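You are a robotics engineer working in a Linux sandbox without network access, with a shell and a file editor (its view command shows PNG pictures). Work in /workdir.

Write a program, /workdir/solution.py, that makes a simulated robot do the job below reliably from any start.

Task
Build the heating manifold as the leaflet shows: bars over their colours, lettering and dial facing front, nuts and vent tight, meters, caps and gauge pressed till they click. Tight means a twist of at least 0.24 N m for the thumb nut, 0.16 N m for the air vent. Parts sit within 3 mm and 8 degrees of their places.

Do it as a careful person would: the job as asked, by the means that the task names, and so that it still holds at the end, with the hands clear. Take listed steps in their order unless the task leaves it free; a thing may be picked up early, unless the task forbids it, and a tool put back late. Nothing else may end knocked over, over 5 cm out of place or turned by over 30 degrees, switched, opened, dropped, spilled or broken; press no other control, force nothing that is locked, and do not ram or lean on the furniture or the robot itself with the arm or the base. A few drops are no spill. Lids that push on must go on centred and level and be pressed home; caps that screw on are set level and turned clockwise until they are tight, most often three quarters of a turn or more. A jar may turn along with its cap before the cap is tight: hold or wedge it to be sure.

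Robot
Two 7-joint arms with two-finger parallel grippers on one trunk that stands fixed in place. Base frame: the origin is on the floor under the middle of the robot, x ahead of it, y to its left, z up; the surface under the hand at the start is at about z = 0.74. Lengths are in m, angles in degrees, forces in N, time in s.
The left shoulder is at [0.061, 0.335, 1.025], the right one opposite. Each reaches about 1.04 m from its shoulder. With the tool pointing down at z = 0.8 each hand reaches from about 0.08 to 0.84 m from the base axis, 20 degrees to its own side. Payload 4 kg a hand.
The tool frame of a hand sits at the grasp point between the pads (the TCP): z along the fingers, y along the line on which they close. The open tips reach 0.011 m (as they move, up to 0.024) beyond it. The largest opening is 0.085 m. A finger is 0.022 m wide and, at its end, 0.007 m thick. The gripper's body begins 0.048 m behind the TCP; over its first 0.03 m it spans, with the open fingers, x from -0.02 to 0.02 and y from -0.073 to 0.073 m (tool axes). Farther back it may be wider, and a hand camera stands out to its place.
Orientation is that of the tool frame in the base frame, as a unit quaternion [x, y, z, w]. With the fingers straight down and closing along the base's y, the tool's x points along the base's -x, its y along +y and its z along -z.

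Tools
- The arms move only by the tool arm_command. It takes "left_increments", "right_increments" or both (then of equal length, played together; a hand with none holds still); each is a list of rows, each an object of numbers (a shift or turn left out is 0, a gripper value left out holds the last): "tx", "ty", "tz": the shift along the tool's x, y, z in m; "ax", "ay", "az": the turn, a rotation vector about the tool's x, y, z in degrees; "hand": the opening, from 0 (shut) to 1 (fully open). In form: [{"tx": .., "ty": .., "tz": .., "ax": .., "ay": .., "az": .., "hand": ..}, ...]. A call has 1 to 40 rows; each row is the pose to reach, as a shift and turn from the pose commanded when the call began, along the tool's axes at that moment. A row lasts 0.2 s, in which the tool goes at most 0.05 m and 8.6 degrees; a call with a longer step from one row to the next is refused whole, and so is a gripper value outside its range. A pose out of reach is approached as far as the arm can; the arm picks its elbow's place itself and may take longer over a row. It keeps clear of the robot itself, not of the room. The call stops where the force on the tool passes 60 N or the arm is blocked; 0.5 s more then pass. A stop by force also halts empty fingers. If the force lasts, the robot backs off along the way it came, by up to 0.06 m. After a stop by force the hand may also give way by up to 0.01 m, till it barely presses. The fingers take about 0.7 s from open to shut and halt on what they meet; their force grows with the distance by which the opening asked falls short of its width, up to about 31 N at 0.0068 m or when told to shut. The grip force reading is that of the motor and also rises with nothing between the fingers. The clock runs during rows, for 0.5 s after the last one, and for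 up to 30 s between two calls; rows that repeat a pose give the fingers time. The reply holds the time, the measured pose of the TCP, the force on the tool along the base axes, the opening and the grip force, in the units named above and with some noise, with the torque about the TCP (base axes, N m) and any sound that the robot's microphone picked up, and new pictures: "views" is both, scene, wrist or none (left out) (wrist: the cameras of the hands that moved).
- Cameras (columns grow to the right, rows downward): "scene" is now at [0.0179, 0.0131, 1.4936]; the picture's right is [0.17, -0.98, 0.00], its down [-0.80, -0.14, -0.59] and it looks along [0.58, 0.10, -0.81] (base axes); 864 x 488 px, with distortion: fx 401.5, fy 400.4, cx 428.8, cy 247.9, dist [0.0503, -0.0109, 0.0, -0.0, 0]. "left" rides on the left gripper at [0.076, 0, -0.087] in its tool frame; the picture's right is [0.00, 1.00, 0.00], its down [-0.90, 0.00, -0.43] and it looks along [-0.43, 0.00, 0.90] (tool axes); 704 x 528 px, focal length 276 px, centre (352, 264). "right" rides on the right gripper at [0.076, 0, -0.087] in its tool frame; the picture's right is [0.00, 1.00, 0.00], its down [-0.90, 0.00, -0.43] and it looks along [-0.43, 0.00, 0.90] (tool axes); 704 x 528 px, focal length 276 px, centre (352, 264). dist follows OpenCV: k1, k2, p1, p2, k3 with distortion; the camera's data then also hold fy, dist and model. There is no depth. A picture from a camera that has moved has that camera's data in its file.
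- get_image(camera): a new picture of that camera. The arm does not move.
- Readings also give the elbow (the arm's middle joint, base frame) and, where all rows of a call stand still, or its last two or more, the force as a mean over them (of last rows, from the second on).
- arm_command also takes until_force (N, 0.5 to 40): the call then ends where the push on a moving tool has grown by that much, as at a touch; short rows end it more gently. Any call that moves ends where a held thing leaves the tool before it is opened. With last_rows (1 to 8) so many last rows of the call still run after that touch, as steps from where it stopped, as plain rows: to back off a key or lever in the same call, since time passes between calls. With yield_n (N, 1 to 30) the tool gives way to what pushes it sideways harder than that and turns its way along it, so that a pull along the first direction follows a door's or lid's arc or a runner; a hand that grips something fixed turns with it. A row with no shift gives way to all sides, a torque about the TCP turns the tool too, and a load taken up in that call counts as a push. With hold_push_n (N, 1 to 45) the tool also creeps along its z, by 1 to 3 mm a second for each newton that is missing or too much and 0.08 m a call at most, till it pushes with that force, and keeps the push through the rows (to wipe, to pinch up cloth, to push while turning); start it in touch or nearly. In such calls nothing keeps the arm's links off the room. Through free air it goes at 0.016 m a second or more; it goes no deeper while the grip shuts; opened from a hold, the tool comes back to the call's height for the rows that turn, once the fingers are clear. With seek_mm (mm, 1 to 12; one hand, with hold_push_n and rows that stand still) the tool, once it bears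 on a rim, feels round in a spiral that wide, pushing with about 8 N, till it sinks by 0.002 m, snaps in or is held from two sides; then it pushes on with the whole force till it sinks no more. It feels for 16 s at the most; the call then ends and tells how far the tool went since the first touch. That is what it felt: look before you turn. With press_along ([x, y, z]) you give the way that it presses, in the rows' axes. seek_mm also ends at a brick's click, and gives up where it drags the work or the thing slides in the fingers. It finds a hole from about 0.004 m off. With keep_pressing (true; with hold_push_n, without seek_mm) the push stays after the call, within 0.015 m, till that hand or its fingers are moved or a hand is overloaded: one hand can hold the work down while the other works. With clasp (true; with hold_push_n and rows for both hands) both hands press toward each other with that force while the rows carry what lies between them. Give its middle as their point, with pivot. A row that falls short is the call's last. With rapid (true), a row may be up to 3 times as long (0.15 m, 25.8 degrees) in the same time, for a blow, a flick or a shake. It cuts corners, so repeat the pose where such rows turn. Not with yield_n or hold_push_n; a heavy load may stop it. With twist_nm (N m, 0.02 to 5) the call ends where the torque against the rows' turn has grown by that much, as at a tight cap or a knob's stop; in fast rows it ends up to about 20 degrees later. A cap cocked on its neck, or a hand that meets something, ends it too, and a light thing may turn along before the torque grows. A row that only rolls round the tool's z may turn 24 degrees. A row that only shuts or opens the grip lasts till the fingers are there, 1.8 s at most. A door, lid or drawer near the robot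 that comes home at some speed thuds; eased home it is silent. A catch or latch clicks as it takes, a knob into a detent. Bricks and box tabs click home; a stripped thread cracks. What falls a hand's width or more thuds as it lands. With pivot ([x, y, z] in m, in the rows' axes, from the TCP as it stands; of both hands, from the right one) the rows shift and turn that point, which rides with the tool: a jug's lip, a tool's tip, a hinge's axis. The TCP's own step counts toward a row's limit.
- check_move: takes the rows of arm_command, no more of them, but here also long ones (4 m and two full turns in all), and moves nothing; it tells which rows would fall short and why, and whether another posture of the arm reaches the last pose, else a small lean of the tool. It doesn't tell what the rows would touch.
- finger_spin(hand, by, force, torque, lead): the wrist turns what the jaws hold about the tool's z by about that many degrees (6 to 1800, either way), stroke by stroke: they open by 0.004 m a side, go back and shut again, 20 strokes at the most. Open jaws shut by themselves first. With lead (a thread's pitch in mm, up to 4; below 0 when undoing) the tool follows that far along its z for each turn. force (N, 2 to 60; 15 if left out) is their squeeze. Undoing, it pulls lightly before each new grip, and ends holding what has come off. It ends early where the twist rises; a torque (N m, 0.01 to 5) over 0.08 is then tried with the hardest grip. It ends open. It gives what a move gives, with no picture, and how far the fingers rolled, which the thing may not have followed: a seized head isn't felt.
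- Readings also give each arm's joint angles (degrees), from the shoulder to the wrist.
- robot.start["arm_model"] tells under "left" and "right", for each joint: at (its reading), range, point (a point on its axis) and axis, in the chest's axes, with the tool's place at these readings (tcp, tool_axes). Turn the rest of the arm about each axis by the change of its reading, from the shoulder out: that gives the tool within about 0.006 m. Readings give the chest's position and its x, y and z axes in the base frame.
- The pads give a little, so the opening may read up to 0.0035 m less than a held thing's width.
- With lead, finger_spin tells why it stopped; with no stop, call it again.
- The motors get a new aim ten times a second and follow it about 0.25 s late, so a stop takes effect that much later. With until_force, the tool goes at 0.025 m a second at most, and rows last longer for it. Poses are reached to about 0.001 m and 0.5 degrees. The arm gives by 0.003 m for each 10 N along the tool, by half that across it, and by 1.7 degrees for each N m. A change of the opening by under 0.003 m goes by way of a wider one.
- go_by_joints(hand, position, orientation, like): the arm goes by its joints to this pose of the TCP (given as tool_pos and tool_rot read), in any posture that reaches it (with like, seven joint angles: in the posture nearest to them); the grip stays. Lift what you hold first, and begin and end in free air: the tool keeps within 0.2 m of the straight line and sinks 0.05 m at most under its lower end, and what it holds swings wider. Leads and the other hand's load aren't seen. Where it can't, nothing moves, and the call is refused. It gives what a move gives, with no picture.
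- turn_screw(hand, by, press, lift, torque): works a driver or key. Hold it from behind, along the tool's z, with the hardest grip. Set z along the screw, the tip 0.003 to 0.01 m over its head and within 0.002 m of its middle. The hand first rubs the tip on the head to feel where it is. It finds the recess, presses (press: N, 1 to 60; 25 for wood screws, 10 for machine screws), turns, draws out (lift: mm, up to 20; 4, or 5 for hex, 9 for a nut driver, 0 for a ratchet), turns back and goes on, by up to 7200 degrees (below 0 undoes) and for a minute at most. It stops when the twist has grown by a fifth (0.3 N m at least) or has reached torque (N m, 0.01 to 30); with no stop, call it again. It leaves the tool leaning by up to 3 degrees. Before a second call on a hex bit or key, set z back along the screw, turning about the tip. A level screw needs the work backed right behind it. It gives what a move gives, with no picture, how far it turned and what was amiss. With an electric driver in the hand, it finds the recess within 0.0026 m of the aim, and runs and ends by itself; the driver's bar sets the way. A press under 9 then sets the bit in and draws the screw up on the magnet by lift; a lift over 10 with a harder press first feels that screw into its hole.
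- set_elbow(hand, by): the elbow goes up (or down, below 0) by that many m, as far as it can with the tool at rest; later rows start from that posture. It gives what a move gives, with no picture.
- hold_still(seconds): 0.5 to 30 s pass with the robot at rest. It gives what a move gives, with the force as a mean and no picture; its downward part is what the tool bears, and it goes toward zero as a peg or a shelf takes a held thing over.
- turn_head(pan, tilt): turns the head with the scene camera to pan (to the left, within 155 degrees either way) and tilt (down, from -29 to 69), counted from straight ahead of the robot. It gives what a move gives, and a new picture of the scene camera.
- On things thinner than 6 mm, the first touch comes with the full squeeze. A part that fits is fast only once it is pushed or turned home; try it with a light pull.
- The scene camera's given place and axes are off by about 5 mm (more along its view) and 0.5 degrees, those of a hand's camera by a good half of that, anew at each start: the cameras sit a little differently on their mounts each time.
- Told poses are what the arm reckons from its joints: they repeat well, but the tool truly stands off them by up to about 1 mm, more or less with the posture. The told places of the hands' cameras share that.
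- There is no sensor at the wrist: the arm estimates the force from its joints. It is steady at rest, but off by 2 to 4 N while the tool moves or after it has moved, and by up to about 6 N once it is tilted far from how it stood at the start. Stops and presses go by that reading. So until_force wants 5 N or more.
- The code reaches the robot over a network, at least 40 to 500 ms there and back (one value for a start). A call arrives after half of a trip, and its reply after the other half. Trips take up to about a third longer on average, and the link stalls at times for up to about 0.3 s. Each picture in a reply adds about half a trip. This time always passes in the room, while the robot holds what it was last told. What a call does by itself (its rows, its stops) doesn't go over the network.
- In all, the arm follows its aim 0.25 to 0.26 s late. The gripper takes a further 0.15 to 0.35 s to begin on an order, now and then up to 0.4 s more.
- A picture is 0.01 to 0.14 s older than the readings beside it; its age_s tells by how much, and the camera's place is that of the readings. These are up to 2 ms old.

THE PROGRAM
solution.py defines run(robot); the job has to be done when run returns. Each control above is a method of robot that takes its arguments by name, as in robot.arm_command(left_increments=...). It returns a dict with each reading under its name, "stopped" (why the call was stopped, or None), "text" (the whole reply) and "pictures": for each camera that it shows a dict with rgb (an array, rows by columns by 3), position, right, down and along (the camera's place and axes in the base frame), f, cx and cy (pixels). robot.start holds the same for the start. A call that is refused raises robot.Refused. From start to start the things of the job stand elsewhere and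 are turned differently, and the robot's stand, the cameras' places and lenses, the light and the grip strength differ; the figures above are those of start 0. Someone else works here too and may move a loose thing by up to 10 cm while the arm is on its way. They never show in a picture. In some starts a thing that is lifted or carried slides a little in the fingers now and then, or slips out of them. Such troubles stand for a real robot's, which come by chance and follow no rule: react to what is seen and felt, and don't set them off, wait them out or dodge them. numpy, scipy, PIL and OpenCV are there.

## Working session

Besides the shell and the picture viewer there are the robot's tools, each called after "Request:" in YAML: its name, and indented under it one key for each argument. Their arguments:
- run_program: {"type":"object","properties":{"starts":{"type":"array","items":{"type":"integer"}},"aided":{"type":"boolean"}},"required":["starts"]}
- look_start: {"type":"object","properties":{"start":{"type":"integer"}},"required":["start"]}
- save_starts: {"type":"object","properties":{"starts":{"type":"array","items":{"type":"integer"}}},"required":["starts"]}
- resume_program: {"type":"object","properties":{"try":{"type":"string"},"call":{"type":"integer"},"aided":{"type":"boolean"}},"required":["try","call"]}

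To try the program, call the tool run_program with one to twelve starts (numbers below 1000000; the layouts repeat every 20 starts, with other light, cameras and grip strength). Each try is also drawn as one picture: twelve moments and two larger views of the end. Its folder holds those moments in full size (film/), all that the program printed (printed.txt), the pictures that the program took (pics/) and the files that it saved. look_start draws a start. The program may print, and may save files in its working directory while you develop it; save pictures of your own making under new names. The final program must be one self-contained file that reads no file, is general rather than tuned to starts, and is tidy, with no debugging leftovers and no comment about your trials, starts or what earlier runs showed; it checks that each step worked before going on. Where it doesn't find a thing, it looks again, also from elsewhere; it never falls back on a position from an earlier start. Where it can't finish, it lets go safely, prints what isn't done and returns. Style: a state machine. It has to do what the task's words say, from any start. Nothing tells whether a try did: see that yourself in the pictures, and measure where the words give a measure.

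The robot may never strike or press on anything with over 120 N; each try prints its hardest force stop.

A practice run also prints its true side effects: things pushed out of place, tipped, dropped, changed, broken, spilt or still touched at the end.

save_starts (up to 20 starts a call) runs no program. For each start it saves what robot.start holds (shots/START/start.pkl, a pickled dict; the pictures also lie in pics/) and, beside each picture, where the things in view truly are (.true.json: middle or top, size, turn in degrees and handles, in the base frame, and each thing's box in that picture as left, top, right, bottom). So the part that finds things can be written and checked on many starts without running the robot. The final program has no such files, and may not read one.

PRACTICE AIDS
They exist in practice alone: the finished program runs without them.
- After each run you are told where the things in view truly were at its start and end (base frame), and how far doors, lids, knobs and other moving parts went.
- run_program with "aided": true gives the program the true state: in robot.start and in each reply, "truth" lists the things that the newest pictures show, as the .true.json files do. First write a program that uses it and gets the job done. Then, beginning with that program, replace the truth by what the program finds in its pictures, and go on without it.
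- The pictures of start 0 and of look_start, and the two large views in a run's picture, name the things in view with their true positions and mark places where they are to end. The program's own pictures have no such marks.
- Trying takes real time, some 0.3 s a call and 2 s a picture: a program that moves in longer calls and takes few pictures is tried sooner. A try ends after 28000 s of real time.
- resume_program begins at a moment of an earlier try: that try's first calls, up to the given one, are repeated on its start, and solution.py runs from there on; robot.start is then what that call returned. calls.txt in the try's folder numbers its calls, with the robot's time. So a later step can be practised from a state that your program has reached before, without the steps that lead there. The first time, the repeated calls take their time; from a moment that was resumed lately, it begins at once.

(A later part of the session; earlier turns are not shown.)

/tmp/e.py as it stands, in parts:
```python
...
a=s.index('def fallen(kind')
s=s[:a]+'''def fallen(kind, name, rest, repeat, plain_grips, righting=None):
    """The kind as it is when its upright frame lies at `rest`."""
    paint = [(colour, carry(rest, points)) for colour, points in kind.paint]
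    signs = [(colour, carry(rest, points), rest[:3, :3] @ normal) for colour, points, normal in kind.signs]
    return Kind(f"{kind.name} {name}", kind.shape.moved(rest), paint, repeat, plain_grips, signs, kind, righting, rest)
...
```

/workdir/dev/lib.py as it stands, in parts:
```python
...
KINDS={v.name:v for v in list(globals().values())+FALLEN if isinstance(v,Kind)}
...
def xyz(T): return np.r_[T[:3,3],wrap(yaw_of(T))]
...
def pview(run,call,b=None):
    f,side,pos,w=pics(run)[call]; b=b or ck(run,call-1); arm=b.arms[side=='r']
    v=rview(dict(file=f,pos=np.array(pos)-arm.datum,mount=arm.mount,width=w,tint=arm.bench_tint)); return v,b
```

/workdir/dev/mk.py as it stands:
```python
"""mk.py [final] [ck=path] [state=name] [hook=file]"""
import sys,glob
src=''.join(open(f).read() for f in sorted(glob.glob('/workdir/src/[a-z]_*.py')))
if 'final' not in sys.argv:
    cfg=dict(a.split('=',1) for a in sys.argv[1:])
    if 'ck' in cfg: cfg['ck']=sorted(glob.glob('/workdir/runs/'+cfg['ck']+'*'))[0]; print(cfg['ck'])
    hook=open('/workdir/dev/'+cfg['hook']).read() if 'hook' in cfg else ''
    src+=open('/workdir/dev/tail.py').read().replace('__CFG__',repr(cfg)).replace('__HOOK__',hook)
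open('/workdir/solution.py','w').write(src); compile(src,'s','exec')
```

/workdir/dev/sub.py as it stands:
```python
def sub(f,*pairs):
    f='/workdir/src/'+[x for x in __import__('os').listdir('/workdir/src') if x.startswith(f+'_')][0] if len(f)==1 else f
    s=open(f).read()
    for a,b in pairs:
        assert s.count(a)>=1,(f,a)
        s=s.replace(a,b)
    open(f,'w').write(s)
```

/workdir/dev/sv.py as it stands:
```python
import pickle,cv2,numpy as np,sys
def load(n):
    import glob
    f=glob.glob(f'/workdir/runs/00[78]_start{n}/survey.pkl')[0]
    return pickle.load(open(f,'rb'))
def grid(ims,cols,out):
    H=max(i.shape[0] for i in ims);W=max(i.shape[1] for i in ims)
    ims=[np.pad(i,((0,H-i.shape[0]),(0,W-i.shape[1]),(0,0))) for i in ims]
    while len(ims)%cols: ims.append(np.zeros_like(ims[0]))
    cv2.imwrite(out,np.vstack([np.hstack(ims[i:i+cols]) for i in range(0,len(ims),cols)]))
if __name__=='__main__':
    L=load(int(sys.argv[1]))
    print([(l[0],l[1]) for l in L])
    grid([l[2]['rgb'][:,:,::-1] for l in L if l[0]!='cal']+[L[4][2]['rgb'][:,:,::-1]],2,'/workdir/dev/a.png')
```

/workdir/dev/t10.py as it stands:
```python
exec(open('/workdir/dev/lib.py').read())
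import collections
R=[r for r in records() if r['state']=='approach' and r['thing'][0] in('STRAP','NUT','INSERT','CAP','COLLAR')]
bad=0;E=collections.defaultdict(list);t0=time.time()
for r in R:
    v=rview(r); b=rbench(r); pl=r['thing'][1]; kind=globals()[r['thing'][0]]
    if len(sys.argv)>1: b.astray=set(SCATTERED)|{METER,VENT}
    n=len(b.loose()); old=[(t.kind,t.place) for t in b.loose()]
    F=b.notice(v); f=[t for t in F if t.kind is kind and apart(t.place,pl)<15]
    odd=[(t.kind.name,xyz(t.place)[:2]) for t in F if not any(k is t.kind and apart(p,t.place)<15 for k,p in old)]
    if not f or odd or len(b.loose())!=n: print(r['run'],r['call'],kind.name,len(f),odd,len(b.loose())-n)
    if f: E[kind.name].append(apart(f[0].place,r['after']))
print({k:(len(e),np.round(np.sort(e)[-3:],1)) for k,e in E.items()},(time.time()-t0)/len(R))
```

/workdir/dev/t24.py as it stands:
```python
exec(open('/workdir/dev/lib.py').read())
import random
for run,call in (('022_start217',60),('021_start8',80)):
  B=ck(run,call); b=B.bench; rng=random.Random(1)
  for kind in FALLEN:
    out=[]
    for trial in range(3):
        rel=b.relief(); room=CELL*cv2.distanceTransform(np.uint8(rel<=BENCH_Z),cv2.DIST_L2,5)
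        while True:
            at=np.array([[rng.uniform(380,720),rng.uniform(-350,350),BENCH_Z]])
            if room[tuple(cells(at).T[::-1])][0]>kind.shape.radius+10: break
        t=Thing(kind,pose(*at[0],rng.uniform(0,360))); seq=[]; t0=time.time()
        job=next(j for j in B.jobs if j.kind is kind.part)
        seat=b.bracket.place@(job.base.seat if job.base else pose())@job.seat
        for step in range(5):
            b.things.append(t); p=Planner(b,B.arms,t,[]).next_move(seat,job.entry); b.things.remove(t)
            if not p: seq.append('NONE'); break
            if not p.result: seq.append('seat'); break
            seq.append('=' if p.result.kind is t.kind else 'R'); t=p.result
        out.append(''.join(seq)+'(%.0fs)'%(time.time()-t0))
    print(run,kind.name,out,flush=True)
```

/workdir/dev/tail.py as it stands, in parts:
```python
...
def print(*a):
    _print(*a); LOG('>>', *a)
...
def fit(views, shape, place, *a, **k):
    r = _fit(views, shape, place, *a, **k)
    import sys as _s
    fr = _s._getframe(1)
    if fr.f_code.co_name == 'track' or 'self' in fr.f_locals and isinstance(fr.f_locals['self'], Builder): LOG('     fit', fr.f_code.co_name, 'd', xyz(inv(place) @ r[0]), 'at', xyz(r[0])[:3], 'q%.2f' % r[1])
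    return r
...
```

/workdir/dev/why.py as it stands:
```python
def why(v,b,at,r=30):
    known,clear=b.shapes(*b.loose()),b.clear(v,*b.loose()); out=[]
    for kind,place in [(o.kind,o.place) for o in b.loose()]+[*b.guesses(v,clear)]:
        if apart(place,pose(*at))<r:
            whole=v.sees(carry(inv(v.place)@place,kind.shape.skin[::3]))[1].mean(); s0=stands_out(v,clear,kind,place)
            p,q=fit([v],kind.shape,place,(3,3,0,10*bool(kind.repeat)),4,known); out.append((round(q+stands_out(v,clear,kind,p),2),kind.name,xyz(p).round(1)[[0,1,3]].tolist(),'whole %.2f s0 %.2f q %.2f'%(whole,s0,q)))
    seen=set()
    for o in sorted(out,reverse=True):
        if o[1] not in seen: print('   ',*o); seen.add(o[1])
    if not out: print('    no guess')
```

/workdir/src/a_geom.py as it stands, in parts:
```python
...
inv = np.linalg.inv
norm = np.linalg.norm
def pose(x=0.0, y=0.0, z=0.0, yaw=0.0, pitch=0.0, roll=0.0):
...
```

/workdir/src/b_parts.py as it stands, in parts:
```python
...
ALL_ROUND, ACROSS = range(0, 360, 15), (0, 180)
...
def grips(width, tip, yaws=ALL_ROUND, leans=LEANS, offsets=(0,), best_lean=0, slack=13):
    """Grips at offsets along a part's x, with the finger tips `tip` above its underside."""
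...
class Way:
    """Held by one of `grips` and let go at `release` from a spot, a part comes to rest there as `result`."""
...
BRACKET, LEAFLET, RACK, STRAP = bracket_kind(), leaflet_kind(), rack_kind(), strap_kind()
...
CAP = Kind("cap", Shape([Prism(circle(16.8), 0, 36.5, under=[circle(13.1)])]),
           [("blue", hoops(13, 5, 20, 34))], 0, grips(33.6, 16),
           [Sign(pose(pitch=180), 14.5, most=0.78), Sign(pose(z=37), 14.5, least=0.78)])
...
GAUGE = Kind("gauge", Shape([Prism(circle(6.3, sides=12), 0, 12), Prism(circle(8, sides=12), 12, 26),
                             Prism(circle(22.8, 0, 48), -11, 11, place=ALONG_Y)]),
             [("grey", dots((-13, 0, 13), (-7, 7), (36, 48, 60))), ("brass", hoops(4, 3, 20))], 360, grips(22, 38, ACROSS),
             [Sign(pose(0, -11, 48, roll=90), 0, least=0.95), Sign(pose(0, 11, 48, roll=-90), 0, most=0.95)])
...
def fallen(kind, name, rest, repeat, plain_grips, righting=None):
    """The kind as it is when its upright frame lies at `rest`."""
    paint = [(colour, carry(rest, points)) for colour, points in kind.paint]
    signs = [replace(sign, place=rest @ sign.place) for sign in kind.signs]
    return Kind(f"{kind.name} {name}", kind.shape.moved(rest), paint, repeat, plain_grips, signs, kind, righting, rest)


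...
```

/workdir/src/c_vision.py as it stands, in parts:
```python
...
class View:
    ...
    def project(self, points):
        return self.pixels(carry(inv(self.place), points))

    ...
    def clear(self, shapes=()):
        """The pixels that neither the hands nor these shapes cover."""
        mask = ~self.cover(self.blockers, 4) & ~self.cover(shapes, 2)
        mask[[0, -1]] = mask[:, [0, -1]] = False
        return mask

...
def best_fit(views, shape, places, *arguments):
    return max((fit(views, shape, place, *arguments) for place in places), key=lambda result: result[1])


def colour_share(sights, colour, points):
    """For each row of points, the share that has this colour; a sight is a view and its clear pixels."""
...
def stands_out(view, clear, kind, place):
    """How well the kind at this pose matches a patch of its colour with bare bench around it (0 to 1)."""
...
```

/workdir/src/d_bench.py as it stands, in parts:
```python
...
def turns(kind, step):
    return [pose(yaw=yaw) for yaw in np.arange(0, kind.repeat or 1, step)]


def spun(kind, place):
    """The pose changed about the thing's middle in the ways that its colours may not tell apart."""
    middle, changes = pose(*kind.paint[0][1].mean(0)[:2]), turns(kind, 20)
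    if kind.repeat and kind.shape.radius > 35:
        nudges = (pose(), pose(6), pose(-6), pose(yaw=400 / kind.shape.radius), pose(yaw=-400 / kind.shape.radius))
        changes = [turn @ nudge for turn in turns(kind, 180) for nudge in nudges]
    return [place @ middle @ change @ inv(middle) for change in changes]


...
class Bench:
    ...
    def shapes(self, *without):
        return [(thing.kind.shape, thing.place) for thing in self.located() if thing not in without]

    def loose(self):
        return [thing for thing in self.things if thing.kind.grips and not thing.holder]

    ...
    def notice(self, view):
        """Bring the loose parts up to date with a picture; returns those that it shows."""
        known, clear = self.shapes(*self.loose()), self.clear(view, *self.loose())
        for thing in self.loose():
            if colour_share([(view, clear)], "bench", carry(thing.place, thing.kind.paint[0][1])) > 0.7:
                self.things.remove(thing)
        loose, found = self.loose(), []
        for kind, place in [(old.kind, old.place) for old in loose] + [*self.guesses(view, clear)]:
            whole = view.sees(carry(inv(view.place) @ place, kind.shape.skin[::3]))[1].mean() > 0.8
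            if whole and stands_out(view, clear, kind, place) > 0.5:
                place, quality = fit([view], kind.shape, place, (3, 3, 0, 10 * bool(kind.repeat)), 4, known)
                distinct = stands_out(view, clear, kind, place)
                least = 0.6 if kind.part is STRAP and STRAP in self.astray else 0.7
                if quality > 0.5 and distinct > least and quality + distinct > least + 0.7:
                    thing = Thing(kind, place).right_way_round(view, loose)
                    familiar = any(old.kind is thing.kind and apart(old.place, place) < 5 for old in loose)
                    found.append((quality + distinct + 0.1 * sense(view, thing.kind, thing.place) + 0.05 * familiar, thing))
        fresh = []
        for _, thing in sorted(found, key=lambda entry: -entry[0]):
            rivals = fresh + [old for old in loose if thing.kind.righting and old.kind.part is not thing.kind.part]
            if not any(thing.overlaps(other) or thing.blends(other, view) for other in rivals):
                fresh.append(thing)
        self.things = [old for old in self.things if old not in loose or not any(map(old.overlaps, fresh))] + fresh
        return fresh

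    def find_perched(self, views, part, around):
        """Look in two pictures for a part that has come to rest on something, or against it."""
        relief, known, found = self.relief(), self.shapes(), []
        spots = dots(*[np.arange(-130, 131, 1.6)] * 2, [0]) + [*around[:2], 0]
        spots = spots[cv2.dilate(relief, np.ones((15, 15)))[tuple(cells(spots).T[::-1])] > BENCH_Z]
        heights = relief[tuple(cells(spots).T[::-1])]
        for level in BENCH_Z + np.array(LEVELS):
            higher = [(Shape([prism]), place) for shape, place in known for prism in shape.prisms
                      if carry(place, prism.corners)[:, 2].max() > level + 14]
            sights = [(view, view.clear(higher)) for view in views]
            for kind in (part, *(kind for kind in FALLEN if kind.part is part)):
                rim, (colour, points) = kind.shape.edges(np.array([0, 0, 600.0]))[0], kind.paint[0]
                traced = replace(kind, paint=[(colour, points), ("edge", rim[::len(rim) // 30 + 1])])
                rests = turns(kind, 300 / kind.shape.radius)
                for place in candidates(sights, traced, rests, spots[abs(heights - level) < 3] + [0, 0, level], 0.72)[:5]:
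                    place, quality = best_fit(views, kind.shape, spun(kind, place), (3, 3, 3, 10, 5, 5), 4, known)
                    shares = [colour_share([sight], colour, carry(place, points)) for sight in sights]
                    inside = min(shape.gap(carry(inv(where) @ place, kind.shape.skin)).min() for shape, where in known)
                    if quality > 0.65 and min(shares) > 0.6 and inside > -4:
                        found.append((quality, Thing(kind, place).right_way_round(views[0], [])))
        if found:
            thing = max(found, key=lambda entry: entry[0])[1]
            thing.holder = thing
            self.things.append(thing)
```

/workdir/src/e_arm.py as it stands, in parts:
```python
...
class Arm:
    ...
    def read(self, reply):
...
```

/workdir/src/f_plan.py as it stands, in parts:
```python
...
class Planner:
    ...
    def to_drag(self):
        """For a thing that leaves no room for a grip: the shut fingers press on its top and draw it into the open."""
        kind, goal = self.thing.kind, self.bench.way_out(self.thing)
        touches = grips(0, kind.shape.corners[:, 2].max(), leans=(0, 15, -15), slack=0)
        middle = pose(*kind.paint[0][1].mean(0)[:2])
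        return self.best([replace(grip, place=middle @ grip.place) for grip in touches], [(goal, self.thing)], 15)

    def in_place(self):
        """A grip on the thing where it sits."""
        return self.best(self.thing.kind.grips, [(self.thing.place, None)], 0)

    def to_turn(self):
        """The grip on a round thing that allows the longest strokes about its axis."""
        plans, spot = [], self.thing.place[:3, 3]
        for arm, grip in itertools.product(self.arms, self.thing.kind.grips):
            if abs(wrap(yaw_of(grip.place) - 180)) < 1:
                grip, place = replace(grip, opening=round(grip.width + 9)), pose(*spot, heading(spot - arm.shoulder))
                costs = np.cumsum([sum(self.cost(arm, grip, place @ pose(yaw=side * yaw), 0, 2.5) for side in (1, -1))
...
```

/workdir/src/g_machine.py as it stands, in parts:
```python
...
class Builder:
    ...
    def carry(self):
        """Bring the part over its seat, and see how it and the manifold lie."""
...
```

```bash
cd /workdir && cat dev/sub.py dev/tail.py dev/evs.sh dev/ev.sh dev/lg.sh; cat dev/t26.py dev/t27.py | head -60; nproc
```

```text
def sub(f,*pairs):
    f='/workdir/src/'+[x for x in __import__('os').listdir('/workdir/src') if x.startswith(f+'_')][0] if len(f)==1 else f
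    s=open(f).read()
    for a,b in pairs:
        assert s.count(a)>=1,(f,a)
        s=s.replace(a,b)
    open(f,'w').write(s)


# ---- development harness
import pickle, os, time, io, traceback
CFG = dict(__CFG__)
class Proxy:
    def __init__(s, robot, n): s._r, s.n, s.start, s.Refused, s.last = robot, n, robot.start, robot.Refused, None
    def __getattr__(s, name):
        f = getattr(s._r, name)
        def g(**k):
            s.n += 1
            try: r = f(**k)
            except s._r.Refused as e:
                LOG(f'   #{s.n} {name} REFUSED {e}'); raise
            s.last = r
            side = k.get('hand') or ('left' if 'left_increments' in k else 'right')
            opt = {a: (np.round(b, 2).tolist() if isinstance(b, (list, float)) else b) for a, b in k.items() if 'increments' not in a and a not in ('hand', 'position', 'orientation', 'like')}
            rows = k.get(side + '_increments')
            extra = [l for l in r['text'].split('\n') if l.split(':')[0] not in r and l.strip() and not l.startswith(('time_s', 'stopped'))]
            other = {a: b for a, b in r.items() if not a.startswith(('left', 'right', 'chest', 'head', 'time_s', 'text', 'pictures', 'truth', 'stopped'))}
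            if r.get('truth'): TRUTH(r['truth'])
            if side + '_tool_pos' in r:
                LOG(f"   #{s.n} t{r['time_s']:.0f} {name[:6]} {side[0]} n{len(rows or [])} {opt} -> {np.round(1000*np.array(r[side+'_tool_pos']),1).tolist()} w{1000*r[side+'_gripper_width']:.1f} F{r[side+'_ft_force']} g{r[side+'_finger_force']:.0f} T{r[side+'_ft_torque'][2]} j3,7 {r[side+'_joint angles'][2]:.0f},{r[side+'_joint angles'][6]:.0f} ey{1000*r[side+'_elbow'][1]:.0f} {(r['stopped'] or '').split('; the commanded')[0].replace('the force on the tool changed by as much as was asked','TOUCH').replace('stopped in row','@')} {other or ''} {extra or ''}")
            return r
        return g
_SEEN = []
def TRUTH(t):
    things = t['things'] if isinstance(t, dict) and 'things' in t else t
    if isinstance(things, dict): things = [x for v in things.values() for x in (v['things'] if isinstance(v, dict) else v)]
    for x in things:
        if 'centre' not in x: continue
        key = (x['name'], np.r_[1000 * np.array(x['centre']), x['yaw'], x['tilt']])
        if not any(n == key[0] and abs(v - key[1])[:3].max() < 1.5 and abs(v[4] - key[1][4]) < 2 and (abs(v[3] - key[1][3]) < 2 or 'nut' not in n and 'vent' not in n) for n, v in _SEEN):
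            _SEEN.append(key); LOG('        T', key[0], np.round(key[1]).astype(int).tolist())
_LOGF = []
def LOG(*a):
    if not _LOGF: _LOGF.append(open('log.txt', 'w'))
    _print(*a, file=_LOGF[0], flush=True)
_print = print
def print(*a):
    _print(*a); LOG('>>', *a)
def xyz(T): return np.round(np.r_[T[:3, 3], wrap(yaw_of(T)), tilt_of(T)], 1).tolist()
KINDS = {v.name: v for v in list(globals().values()) + FALLEN if isinstance(v, Kind)}
class Pk(pickle.Pickler):
    def persistent_id(s, o):
        if isinstance(o, Proxy): return 'robot'
        if isinstance(o, Kind): return o.name
        if isinstance(o, dict) and 'pictures' in o: return 'reply'
    def reducer_override(s, o):
        if isinstance(o, type) and globals().get(o.__name__) is o and o.__name__ in ('Builder', 'Arm', 'Bench', 'Thing', 'Job', 'Plan', 'View', 'Shape', 'Prism', 'Grip', 'Way', 'Sign'):
            return eval, (f"__import__('builtins')._G['{o.__name__}']",)
        return NotImplemented
def unpk(path, robot):
    import builtins; builtins._G = globals()
    class U(pickle.Unpickler):
        def persistent_load(s, i): return robot if i == 'robot' else None if i == 'reply' else KINDS[i]
    return U(open(path, 'rb')).load()
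def wrap_state(name):
    f = getattr(Builder, name)
    def g(self, *a):
        os.makedirs('ck', exist_ok=True)
        with open(f'ck/{self.robot.n:04d}_{name}.pk', 'wb') as o: Pk(o).dump(self)
        t = time.process_time(); LOG(f'[{self.robot.n}] {name} {self.job.name if self.job else ""}')
        r = f(self, *a)
        if name in ('choose', 'approach', 'regrip') and self.job and self.plan and self.plan.arm:
            p = self.plan; c = p.arm.coordinates(p.thing.place @ p.grip.place)
            LOG('     plan', self.job.name, p.arm.side, p.thing.kind.name, xyz(p.thing.place), 'hand yaw %.0f lean %.0f' % (c[3], c[4]), 'RELAY ' + p.result.kind.name + str(xyz(p.result.place)) if p.result else '', 'cpu', round(time.process_time() - t, 1))
        if name in ('calibrate', 'search'):
            LOG('     ', 'lacking', [k.name for k in self.lacking()], 'missing', [t.kind.name for t in self.bench.missing], 'leaflet', xyz(self.bench.leaflet)[:2], 'datum', [round(a.datum[2], 1) for a in self.arms], 'cpu', round(time.process_time() - t, 1))
            for t in self.bench.things:
                if name == 'calibrate' or t.kind.part in self.bench.astray and not t.holder: LOG('     ', t.kind.name, xyz(t.place))
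        return r
    g.__name__ = name
    setattr(Builder, name, g)
for _n in 'survey calibrate search choose approach drag grasp carry seat press tighten release inspect regrip set_down recover finish'.split(): wrap_state(_n)
_fit = fit
def fit(views, shape, place, *a, **k):
    r = _fit(views, shape, place, *a, **k)
    import sys as _s
    fr = _s._getframe(1)
    if fr.f_code.co_name == 'track' or 'self' in fr.f_locals and isinstance(fr.f_locals['self'], Builder): LOG('     fit', fr.f_code.co_name, 'd', xyz(inv(place) @ r[0]), 'at', xyz(r[0])[:3], 'q%.2f' % r[1])
    return r
_match = Bench.match
def match(self, view, thing, *a):
    r = _match(self, view, thing, *a)
    LOG('     match', thing.kind.name, None if r is None else xyz(inv(thing.place) @ r)[:4])
    return r
Bench.match = match
_choose0 = Builder.choose
def choose(self):
    if any(j.done and j.name == CFG.get("until", "").replace("_", " ") for j in self.jobs): raise StopIteration
    return _choose0(self)
Builder.choose = choose
__HOOK__
def run(robot):
    try:
        if CFG.get('ck'):
            n = int(os.path.basename(CFG['ck'])[:4]); p = Proxy(robot, n); b = unpk(CFG['ck'], p)
            state = getattr(b, CFG.get('state') or os.path.basename(CFG['ck'])[5:-3])
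            fresh = leaflet_jobs()
            for j, k in zip(b.jobs, fresh):
                for a, v in vars(k).items():
                    if a not in ('base', 'thing') and (a not in vars(j) or a in ('seat', 'entry', 'clicks', 'twist', 'thread')): setattr(j, a, v)
            for arm in b.arms:
                arm.reply = robot.start
        else:
            p = Proxy(robot, 0); b = Builder(p); state = b.choose
        b.run(state)
    except StopIteration: pass
    except Exception:
        print(traceback.format_exc())
#!/bin/bash
# evs.sh run pattern before after [nth] : only plans, pictures, messages
bash /workdir/dev/ev.sh "$1" "$2" $3 $4 ${5:-1} 125 | grep -v "^#[0-9]* t[0-9]* . n[0-9]* \[\|^#.*set_el\|choose\|^fit\|^lacking \[\] missing \[\]\|n1 pic\|^\[[0-9]*\] \(grasp\|recover\|release\|inspect\|carry\|seat\|approach\)" | sed -e 's/ F\[.*\] g[0-9]*//' -e 's/leaflet.*//' -e 's/; the commanded.*//' -e 's/ t[0-9]* / /' -e 's/hand yaw //' | awk '!(/^plan/ && $0==last){print} /^plan/{last=$0}'
#!/bin/bash
# ev.sh run pattern before after [nth] : compact log around the nth '>>' line matching
n=$(grep -n "^>> .*$2" /workdir/runs/$1/log.txt | sed -n "${5:-1}p" | cut -d: -f1)
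sed -n "$((n-$3)),$((n+$4))p" /workdir/runs/$1/log.txt | grep -v "fit follow_slide" | sed -e 's/arm_co //' -e "s/'until_force'/uf/" -e "s/{'views': 'wrist'}/pic/" -e 's/ {} / /' -e 's/(\(left\|right\) hand)//' -e 's/^ *//' -e 's/, /,/g' -e 's/ T[-0-9.]* j3.* ey[-0-9]*//' -e 's/\.0\([],]\)/\1/g' -e 's/ -> / /' -e 's/datum.*//' -e 's/cpu.*//' | cut -c1-${6:-140}
#!/bin/bash
# lg.sh run from to [width] : log lines between two call numbers, compact
awk -v a=$2 -v b=$3 '{ if (match($0,/^ +#[0-9]+/)) {n=substr($1,2)+0} else if (match($0,/^\[[0-9]+\]/)) {n=substr($1,2)+0.5} } n>=a && n<=b+0.4' /workdir/runs/$1/log.txt | sed -e 's/arm_co //' -e "s/'until_force'/uf/" -e "s/{'views': 'wrist'}/pic/" -e 's/ {} / /' -e 's/(\(left\|right\) hand)//' -e 's/^ *//' -e 's/, /,/g' -e 's/ ey[-0-9]*//' -e 's/\.0\([],]\)/\1/g' | cut -c1-${4:-150}
# ends of caps, faces of gauges: brightness statistics
exec(open('/workdir/dev/lib.py').read())
rows=[];ims=[]
disc=lambda rs,z: np.vstack([hoops(r,z)@pose(yaw=22*i)[:3,:3] for i,r in enumerate(rs)])
for run,lo,hi in (('023_start200',270,400),('013_start11',195,300),('013_start6',195,300),('021_start8',330,700),('021_start15',340,600)):
    for k in pics(run):
        if not lo<k<hi: continue
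        try: v,B=pview(run,k)
        except Exception as e: continue
        if B.held is not None: continue
        b=B.bench; b.astray={CAP}
        near=[t for t in b.loose() if t.kind.part is CAP and t.kind is not CAP]
        if not near and k%5: continue
        for t in b.notice(v):
            if t.kind.part is not CAP: continue
            for z,n in ((0,-1),(37,1)):
                pts=carry(t.place@(t.kind.rest if t.kind.rest is not None else pose()),disc((4,8,11,14.5),z)); nrm=(t.place@(t.kind.rest if t.kind.rest is not None else pose()))[:3,2]*n
                s=v.place[:3,3]-pts.mean(0); c=s@nrm/norm(s)
                if c>0.15:
                    L=v.read(v.lab[...,0],v.project(pts)); a,m,bb=np.percentile(L,(12,50,88)); ref=np.median(v.lab[...,0][v.colours['bench']])
                    inner=np.median(L[:16]); rim=np.median(L[24:])
                    px=v.project(pts.mean(0)); r=int(24*v.scale(t.place))+1
                    im=cv2.resize(cv2.getRectSubPix(v.rgb[:,:,::-1].copy(),(2*r,2*r),tuple(map(float,px))),(76,76),interpolation=cv2.INTER_CUBIC)
                    rows.append((a/bb,inner/rim,c,im,t.kind is CAP))
rows=[r for i,r in enumerate(rows) if not r[4] or i%4==0 or r[0]<0.7]
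rows.sort(key=lambda r:r[0])
for a,q,c,im,_ in rows[:90]:
    im=np.vstack([im,np.zeros((12,76,3),np.uint8)]); cv2.putText(im,'%d %d c%d'%(100*a,100*q,100*c),(0,86),0,0.33,(0,255,255),1); ims.append(im)
while len(ims)%18: ims.append(ims[0]*0)
cv2.imwrite('/tmp/a.png',np.vstack([np.hstack(ims[i:i+18]) for i in range(0,len(ims),18)])); print(len(rows))
exec(open('/workdir/dev/lib.py').read())
rows=[];ims=[]
def add(v,t,tag):
    P=t.place@(t.kind.rest if t.kind.rest is not None else pose())
    for side in (-1,1):
        ring=lambda r:[(x,11*side,z) for x,z in circle(r,0,48,8)]
        pts=carry(P,ring(6)+ring(12)+ring(20.5)); nrm=P[:3,1]*side; s=v.place[:3,3]-pts.mean(0); c=s@nrm/norm(s)
        px,sh=v.sees(carry(inv(v.place),pts))
        if c>0.15 and sh.all() and v.scale(P)>1.0:
            L=v.read(v.lab[...,0],px); ref=np.median(v.lab[...,0][v.colours['bench']]); r=int(30*v.scale(P@pose(z=48)))+1
            im=cv2.resize(cv2.getRectSubPix(v.rgb[:,:,::-1].copy(),(2*r,2*r),tuple(map(float,px.mean(0)))),(76,76),interpolation=cv2.INTER_CUBIC)
            rows.append((side,np.median(L[:16])/ref,np.median(L[:16])/np.median(L[16:]),c,im))
for run in [os.path.basename(d) for d in sorted(glob.glob('/workdir/runs/023_*'))]:
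    ks=sorted(pics(run)); n=len(rows)
    for k in ks[-7:]:
        v,B=pview(run,k)
        for t in ck(run,k).bench.things:
            if t.kind.part is GAUGE and len(rows)<n+4: add(v,t,k)
for run,lo in (('021_start8',2177),('021_start15',869)):
    for k in [k for k in pics(run) if lo<k<lo+20]:
        v,B=pview(run,k); b=B.bench; b.astray={GAUGE}
        for t in b.notice(v):
            if t.kind.part is GAUGE: add(v,t,k)
rows.sort(key=lambda r:r[:2])
for sd,a,q,c,im in rows[:54]:
    im=np.vstack([im,np.zeros((12,76,3),np.uint8)]); cv2.putText(im,'%s%d %d c%d'%('DB'[sd>0],100*a,100*q,100*c),(0,86),0,0.3,(0,255,255),1); ims.append(im)
while len(ims)%18: ims.append(ims[0]*0)
cv2.imwrite('/tmp/a.png',np.vstack([np.hstack(ims[i:i+18]) for i in range(0,len(ims),18)])); print(len(rows))
2
```

```bash
cd /workdir && python3 - <<'E'
import sys; sys.path.insert(0,'dev')
from sub import sub
sub('d',('''    middle, changes = pose(*kind.paint[0][1].mean(0)[:2]), turns(kind, 20)
    if kind.repeat and kind.shape.radius > 35:
        nudges = (pose(), pose(6), pose(-6), pose(yaw=400 / kind.shape.radius), pose(yaw=-400 / kind.shape.radius))
        changes = [turn @ nudge for turn in turns(kind, 180) for nudge in nudges]
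    return [place @ middle @ change @ inv(middle) for change in changes]
''','''    middle = pose(*kind.paint[0][1].mean(0)[:2])
    span = norm(carry(inv(middle), kind.shape.corners)[:, :2], axis=1).max()
    step = 180 if kind.part is STRAP else min(20, 500 / span)
    return [place @ middle @ turn @ inv(middle) for turn in turns(kind, step)]


def fit_part(views, kind, places, spread, blockers):
    """A part's best fit. A strap is also tried farther along itself, since its long edges match anywhere."""
    best = best_fit(views, kind.shape, places, spread, 4, blockers)
    if kind.part is STRAP:
        best = best_fit(views, kind.shape, [best[0] @ pose(x) for x in (0, -6, 6)], spread, 4, blockers)
    return best
'''),
('''place, quality = fit([view], kind.shape, place, (3, 3, 0, 10 * bool(kind.repeat)), 4, known)''','''place, quality = fit_part([view], kind, [place], (3, 3, 0, 10 * bool(kind.repeat)), known)'''),
('''best_fit(views, kind.shape, spun(kind, place), (3, 3, 3, 10, 5, 5), 4, known)''','''fit_part(views, kind, spun(kind, place), (3, 3, 3, 10, 5, 5), known)'''))
sub('dev/why.py',("fit([v],kind.shape,place,(3,3,0,10*bool(kind.repeat)),4,known)","fit_part([v],kind,[place],(3,3,0,10*bool(kind.repeat)),known)"))
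E
cat > /tmp/t.py <<'E'
exec(open('/workdir/dev/lib.py').read()); exec(open('/workdir/dev/why.py').read())
for run,call,ast in (('023_start214',75,{STRAP}),('023_start215',96,{STRAP}),('023_start215',97,{STRAP}),('023_start207',499,{GAUGE}),('023_start200',275,{CAP})):
    v,B=pview(run,call); b=B.bench; b.astray|=ast; t0=time.time()
    F=b.notice(v); print(run,call,'%.1fs'%(time.time()-t0),[(t.kind.name,xyz(t.place).round(1).tolist()) for t in F if t.kind.part in ast])
    for t in F:
        if t.kind.part in ast: why(v,b,t.place[:3,3])
E
python3 /tmp/t.py; python3 dev/t10.py
```

```text
023_start214 75 2.3s [('strap', [243.1, 429.4, 740.0, 74.5])]
    1.79 strap [243.1, 429.4, 74.5] whole 1.00 s0 0.95 q 0.84
    1.65 strap upside down [241.3, 423.1, 74.3] whole 1.00 s0 0.82 q 0.70
    0.77 strap on its side [233.0, 408.4, -105.4] whole 1.00 s0 0.62 q 0.23
023_start215 96 0.5s []
023_start215 97 0.7s []
023_start207 499 1.0s []
023_start200 275 0.9s [('cap on its side', [584.5, -140.1, 740.0, -88.2])]
    1.92 cap on its side [584.7, -143.6, 91.8] whole 1.00 s0 0.88 q 0.93
    1.17 cap upside down [586.0, -141.9, -0.0] whole 1.00 s0 0.70 q 0.40
    1.13 cap [585.8, -143.6, 0.0] whole 1.00 s0 0.75 q 0.39
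{'strap': (17, array([ 1.2,  1.2, 19.6])), 'thumb nut': (14, array([0.6, 0.7, 0.8])), 'insert': (15, array([0.5, 1.6, 1.9])), 'cap': (7, array([0.1, 0.1, 0.6])), 'collar': (3, array([0.1, 0.2, 0.2]))} 0.4353307570729937
```

```bash
cd /workdir && bash dev/evs.sh 023_start215 "strap" 3 40 | head -40; echo; bash dev/evs.sh 023_start207 "gauge" 3 45 | head -40
```

```text
#67 l n11 pic [448.7,93,867] w0.0 @ 7 : the held thing left the tool  
>> strap 1: stopped in row 7 : the held thing left the tool
[70] search strap 1
#71 l n3 pic [448.4,91.8,900.9] w85.3   
strap [526,539.1,740,151.1,0]
strap [387,44.5,740,130.2,0]
plan strap 1 left strap [387,44.5,740,130.2,0] 130 lean 0  
#72 l n8 pic [386.7,44.5,805.8] w85.3   
plan strap 1 left strap [386.4,44.7,740,130.1,0] 130 lean 0  
#75 l n5 {uf: 12} [385.9,44.3,768.5] w33.1   
#78 l n11 pic [552.7,174.3,884] w20.0   
#80 l n14 {uf: 8} [554.3,173.6,834.4] w20.0   
match strap [-0,0.7,-0.7,0.2]

#495 r n19 pic [622.9,-198.7,859.7] w0.0 @ 11 : the held thing left the tool  
>> gauge: stopped in row 11 : the held thing left the tool
[498] search gauge
#499 r n12 pic [625.2,-202.9,900.4] w85.3   
match gauge None
#500 r n16 pic [624.7,-202.4,899.4] w85.3   
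match gauge None
gauge on its face [666.8,-283.5,740,-58.9,0]
>> gauge: no gauge can be taken hold of
>> gauge: no gauge can be taken hold of
>> gauge: no gauge can be taken hold of
[507] finish gauge
>> Not done: gauge
```

```bash
cd /workdir && bash dev/lg.sh 023_start215 88 112 | grep -v "^fit\|n1 \|set_el" | cut -c1-130 | head -40; cat dev/crop.py
```

```text
#88 t209 l n2 -> [525.5,538.4,785.3] w32.8 F[-0.3,2,-0.5] g0 T0.03 j3,7 14,65   
#89 t210 l n5 {uf: 12} -> [526.7,539.2,767.6] w32.8 F[-0.3,1.1,-0.1] g0 T-0.06 j3,7 14,65   
#91 t213 l n4 -> [526.7,539.3,790.7] w20.0 F[-1.6,1.5,-2.2] g37 T-0.13 j3,7 14,64   
[91] carry strap 2
#92 t215 l n18 pic -> [538.7,316.4,827.7] w0.0 F[0.4,1.3,0.3] g30 T-0.13 j3,7 19,31 @ 8 : the held thing left the tool  
>> strap 2: stopped in row 8 : the held thing left the tool; the commanded pose is now the measured one
[92] recover strap 2
#94 t217 l n2 -> [538.1,319.3,842] w0.0 F[-0.3,1.1,0.4] g30 T-0.2 j3,7 20,30   
[95] choose strap 2
[95] search strap 2
#96 t220 l n4 pic -> [537.9,319.2,900.7] w85.3 F[-1.2,1,-0.1] g0 T0.04 j3,7 24,19   
#97 t224 l n16 pic -> [538.6,319.2,901] w85.3 F[-1.2,1.7,-0.1] g0 T-0.02 j3,7 -8,113   
lacking [] missing [] leaflet [795.5,38.9] datum [np.float64(0.9),np.float64(2.5)] cpu 4.8
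[97] choose strap 2
plan strap 2 left strap on its side [516.6,425.3,740.1,147.8,7.9] hand yaw 148 lean 0 RELAY strap on its side[350,120,740,150,0] c
[97] approach strap 2
#98 t234 l n15 pic -> [511.6,417.1,809.2] w85.3 F[-0.6,1.2,-0.1] g0 T-0.04 j3,7 19,49   
match strap on its side [-0.8,-0.2,-0,-0.1]
plan strap 2 left strap on its side [517.4,425.1,740.2,147.7,7.9] hand yaw 148 lean 0 RELAY strap on its side[350,120,740,150,0] c
[98] grasp strap 2
#100 t237 l n2 -> [513.5,419.8,789.8] w22.9 F[0.2,0.1,-0.5] g0 T-0.04 j3,7 18,49   
#101 t239 l n5 {uf: 12} -> [515.6,420.3,781.5] w22.9 F[-0.6,0.5,2] g0 T-0.07 j3,7 18,49 @ 5 : TOUCH  
>> strap 2: the fingers met something
[101] recover strap 2
#103 t241 l n4 -> [513.6,417.2,799.1] w22.9 F[-0.5,0.9,-1.2] g0 T-0.19 j3,7 18,48   
#104 t243 l n4 -> [513.1,417.2,817.7] w22.9 F[-0.1,1.3,-1.3] g0 T0.04 j3,7 19,48   
[105] choose strap 2
plan strap 2 left strap on its side [517.4,425.1,740.2,147.7,7.9] hand yaw 148 lean 0 RELAY strap on its side[350,0,740,120,0] cpu
[105] approach strap 2
#106 t247 l n2 pic -> [487.5,433.1,810.1] w84.7 F[0.1,0.5,0.1] g0 T0.06 j3,7 18,51   
match strap on its side None
#107 t248 l n3 pic -> [487.2,433.8,860.4] w84.7 F[0,0.4,-0.8] g0 T-0.1 j3,7 20,50   
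match strap on its side None
>> strap 2: the strap on its side is not where it was
plan strap 2 left strap on its side [517.4,425.1,740.2,147.7,7.9] hand yaw 148 lean 0 RELAY strap on its side[350,0,740,120,0] cpu
[107] choose strap 2
[107] search strap 2
#108 t251 l n10 pic -> [518,425,900.4] w84.7 F[0.1,2.4,-0.3] g0 T-0.09 j3,7 28,21   
#110 t256 l n16 pic -> [517,424.5,900.8] w84.7 F[-0.1,1.8,-0.5] g0 T0.0 j3,7 -4,116   
lacking ['strap'] missing [] leaflet [795.5,38.9] datum [np.float64(0.9),np.float64(2.5)] cpu 3.7
"""crop.py size  run:call:x,y,z[:r] ... -> /tmp/a.png, with the planned thing drawn"""
exec(open('/workdir/dev/lib.py').read())
ims=[]; S=int(sys.argv[1])
for a in sys.argv[2:]:
    run,k,at,*r=a.split(':'); k=int(k); at=eval(at); v,B=pview(run,k); px=v.project(np.array(at,float)); r=int(float((r or [60])[0])*v.scale(pose(*at)))
    im=cv2.resize(cv2.getRectSubPix(v.rgb[:,:,::-1].copy(),(2*r,2*r),tuple(map(float,px))),(S,S),interpolation=cv2.INTER_CUBIC)
    for t in ck(run,k).bench.things:
        if t.kind.grips and t.holder in (None,t) and t.kind.shape.drawn:
            for u in (v.outline(t.kind.shape,inv(v.place)@t.place)[1][::2]-px)*S/(2*r)+S/2: cv2.circle(im,tuple(np.round(u*16).astype(int)),8,(0,255,0),-1,cv2.LINE_AA,4)
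    cv2.putText(im,f'{run[9:]}:{k}',(2,12),0,0.45,(0,255,255),1); ims.append(im)
n=1500//S
while len(ims)>n and len(ims)%n: ims.append(ims[0]*0)
cv2.imwrite('/tmp/a.png',np.vstack([np.hstack(ims[i:i+n]) for i in range(0,len(ims),n)]))
```

```bash
cd /workdir && python3 dev/crop.py 370 023_start215:96:517,425,745:110 023_start215:97:517,425,745:110 023_start215:108:517,425,745:110 023_start215:110:517,425,745:110 && bash dev/lg.sh 023_start215 110 135 | grep  "^plan\|^strap\|>>" | cut -c1-130 | head -20
```

```text
strap on its side [462.6,478.7,740,145.3,0]
plan strap 2 left strap on its side [462.6,478.7,740,145.3,0] hand yaw 145 lean -0 RELAY strap[350,270,740,120,0] cpu 0.3
plan strap 2 left strap on its side [463,478.3,740,145.3,0] hand yaw 145 lean 0 RELAY strap[350,270,740,120,0] cpu 0.8
plan strap 2 left strap [350,270,740,120,0] hand yaw 120 lean 10  cpu 0.0
plan strap 2 left strap [348.4,268.9,740,120,0] hand yaw 120 lean 10  cpu 0.7
```

View /tmp/a.png

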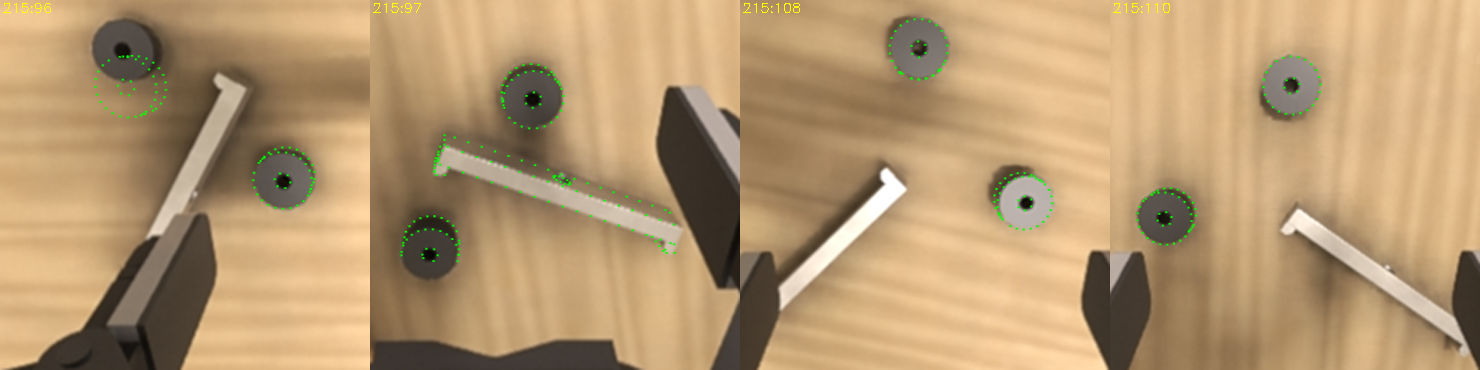

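```bash
cd /workdir && cat > /tmp/t.py <<'E'
exec(open('/workdir/dev/lib.py').read()); exec(open('/workdir/dev/why.py').read())
v,B=pview('023_start215',97); b=B.bench; b.astray|={STRAP}
why(v,b,(517,425,740),40)
k=KINDS['strap on its side']; clear=b.clear(v,*b.loose())
for yaw in (147.8,-32.2):
    p,q=fit_part([v],k,[pose(516.6,425.3,740,yaw)],(3,3,0,10),b.shapes(*b.loose()))
    print(xyz(p),q,stands_out(v,clear,k,p),[ (c,colour_share([(v,clear)],c,carry(p,pts)[None])) for c,pts in k.paint])
im=v.rgb[:,:,::-1].copy(); m=im.copy(); m[v.colours['grey']]=(255,0,0); m[v.colours['bench']]=(0,160,0)
px=v.project(np.array([517,425,745.])); f=lambda i:cv2.resize(cv2.getRectSubPix(i,(260,200),tuple(map(float,px))),None,fx=2.5,fy=2.5)
cv2.imwrite('/tmp/a.png',np.hstack([f(im),f(m)]))
E
python3 /tmp/t.py
```

```text
    1.27 strap on its side [519.1, 432.1, 148.0] whole 0.98 s0 0.84 q 0.49
    0.72 strap [507.6, 420.0, 102.6] whole 0.74 s0 0.58 q 0.27
    0.46 strap upside down [505.8, 417.9, 100.8] whole 0.71 s0 0.58 q 0.27
[514.96 423.31 740.   147.65] 0.7044781 0.6129032258064515 [('grey', array([0.61])), ('bench', array([1.]))]
[515.24 423.1  740.   -32.41] 0.5888068 0.71875 [('grey', array([0.72])), ('bench', array([1.]))]
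```

View /tmp/a.png

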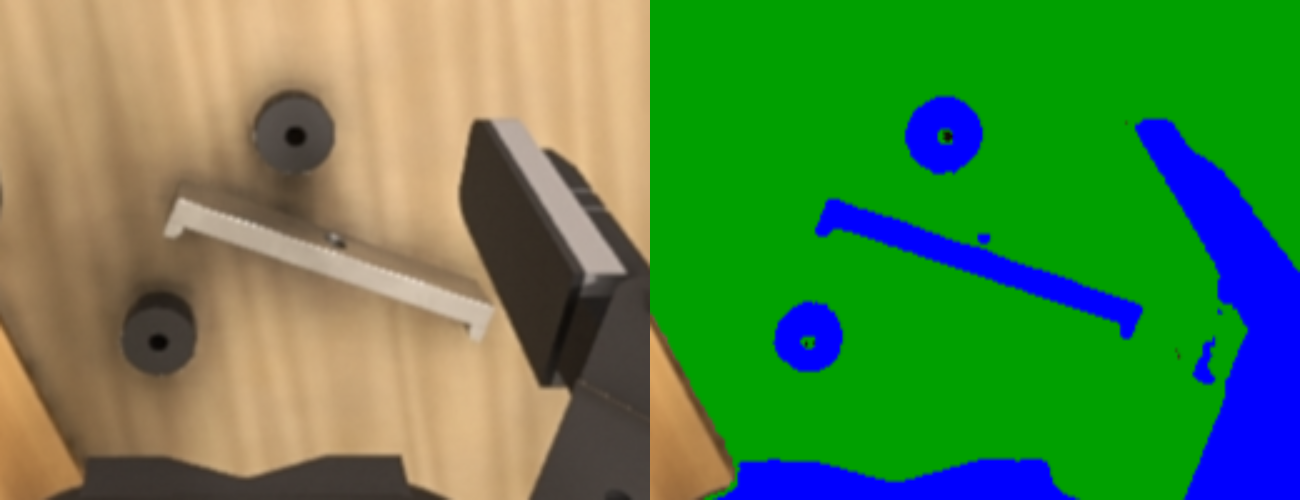

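```bash
cd /workdir && python3 - <<'E'
import sys; sys.path.insert(0,'dev')
from sub import sub
sub('b',('''    fallen(STRAP, "on its side", pose(0, -10.7, 10, roll=-90), 360, grips(10, 6, ACROSS, offsets=(0, 30, -30)),
           Way(grips(10, 12, ACROSS, [0], (0, 30, -30), slack=7), pose(0, 10, 0, roll=54) @ pose(0, 10.7), STRAP)),
''','''    SIDEWAYS_STRAP,
'''),
('''CAP.twin, UPTURNED''','''SIDEWAYS_STRAP = fallen(
    STRAP, "on its side", pose(0, -10.7, 10, roll=-90), 360, grips(10, 6, ACROSS, offsets=(0, 30, -30)),
    Way(grips(10, 12, ACROSS, [0], (0, 30, -30), slack=7), pose(0, 10, 0, roll=54) @ pose(0, 10.7), STRAP))
SIDEWAYS_STRAP.paint[0] = "grey", SIDEWAYS_STRAP.paint[0][1] * [1, 1, 0] + [0, 0, 19]   # its faces mirror the bench
CAP.twin, UPTURNED'''))
E
cat > /tmp/t.py <<'E'
exec(open('/workdir/dev/lib.py').read()); exec(open('/workdir/dev/why.py').read())
for call in (96,97,98,108,110):
    v,B=pview('023_start215',call); b=B.bench; b.astray|={STRAP}; b.things=[t for t in b.things if t.holder is not t]
    print(call); why(v,b,(517,425,740),90); print([(t.kind.name,xyz(t.place).round(1).tolist()) for t in b.notice(v) if t.kind.part is STRAP])
E
python3 /tmp/t.py; grep -l "strap on its side" runs/*/log.txt
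```

```text
96
    1.87 thumb nut [591.2, 443.4, -0.0] whole 1.00 s0 1.00 q 0.87
    1.57 strap on its side [514.3, 423.4, 147.7] whole 0.59 s0 0.92 q 0.65
    0.87 strap [515.2, 428.1, 150.5] whole 0.58 s0 0.50 q 0.42
    0.73 strap upside down [557.4, 411.6, 52.3] whole 1.00 s0 0.72 q 0.20
[]
97
    1.81 thumb nut [520.1, 368.5, 0.0] whole 1.00 s0 1.00 q 0.81
    1.69 strap on its side [515.0, 423.3, 147.6] whole 0.99 s0 1.00 q 0.69
    1.03 strap [599.4, 451.3, 57.5] whole 0.48 s0 0.71 q 0.37
    0.79 strap upside down [462.5, 461.0, 144.0] whole 0.61 s0 0.50 q 0.29
[('strap on its side', [515.0, 423.3, 740.0, 147.6])]
98
    1.83 thumb nut [521.0, 367.5, 0.0] whole 1.00 s0 0.98 q 0.83
    1.64 strap on its side [515.7, 422.9, 147.8] whole 1.00 s0 0.81 q 0.64
    0.78 strap upside down [557.4, 413.0, 43.1] whole 1.00 s0 0.72 q 0.12
    0.78 strap [512.4, 420.0, 147.7] whole 1.00 s0 0.50 q 0.28
[('strap on its side', [515.7, 422.9, 740.0, 147.8])]
108
    1.81 strap on its side [463.0, 477.6, 145.5] whole 0.68 s0 0.88 q 0.81
    1.8 thumb nut [591.5, 442.7, -0.0] whole 1.00 s0 1.00 q 0.80
    1.26 strap upside down [463.8, 481.0, 144.2] whole 0.65 s0 0.70 q 0.56
    1.22 strap [463.4, 482.4, 144.7] whole 0.67 s0 0.73 q 0.54
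[]
110
    1.87 thumb nut [520.2, 367.6, 0.0] whole 1.00 s0 1.00 q 0.87
    1.67 strap on its side [462.6, 478.1, 145.3] whole 0.76 s0 0.99 q 0.67
    0.95 strap upside down [462.7, 479.4, 150.2] whole 0.71 s0 0.64 q 0.36
    0.86 strap [464.5, 484.2, 147.0] whole 0.86 s0 0.57 q 0.46
[]
runs/023_start215/log.txt
```

```bash
cd /workdir && python3 dev/t10.py && python3 dev/t24.py 2>&1 | tail -15 && python3 dev/mk.py hook=h_mix.py p=gauge:1,strap:0.5 rest=0.3 drag=0.15 seed=1
```

```text
{'strap': (17, array([ 1.2,  1.2, 19.6])), 'thumb nut': (14, array([0.6, 0.7, 0.8])), 'insert': (15, array([0.5, 1.6, 1.9])), 'cap': (7, array([0.1, 0.1, 0.6])), 'collar': (3, array([0.1, 0.2, 0.2]))} 0.4215698540210724
022_start217 gauge on its back ['Rseat(0s)', 'Rseat(0s)', 'Rseat(0s)']
022_start217 strap on its side ['Rseat(1s)', 'Rseat(1s)', 'Rseat(1s)']
022_start217 strap upside down ['Rseat(0s)', 'Rseat(0s)', 'Rseat(0s)']
021_start8 cap on its side ['Rseat(0s)', 'Rseat(0s)', 'Rseat(1s)']
021_start8 cap upside down ['=RRseat(6s)', 'RRseat(2s)', 'R=Rseat(4s)']
021_start8 thumb nut on its side ['=Rseat(2s)', 'Rseat(1s)', 'Rseat(1s)']
021_start8 thumb nut upside down ['=RRseat(4s)', 'RRseat(2s)', 'RRseat(2s)']
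021_start8 thumb nut askew ['Rseat(0s)', 'Rseat(1s)', '=Rseat(2s)']
021_start8 collar on its side ['=Rseat(2s)', 'Rseat(1s)', 'Rseat(1s)']
021_start8 insert on its side ['=Rseat(2s)', 'Rseat(0s)', '=Rseat(2s)']
021_start8 meter on its side ['Rseat(1s)', 'Rseat(1s)', '=Rseat(2s)']
021_start8 air vent on its side ['=Rseat(1s)', 'Rseat(0s)', 'Rseat(0s)']
021_start8 gauge on its back ['=Rseat(1s)', '=Rseat(1s)', '=Rseat(1s)']
021_start8 strap on its side ['Rseat(0s)', 'Rseat(0s)', 'Rseat(0s)']
021_start8 strap upside down ['Rseat(0s)', 'Rseat(0s)', 'Rseat(0s)']
```

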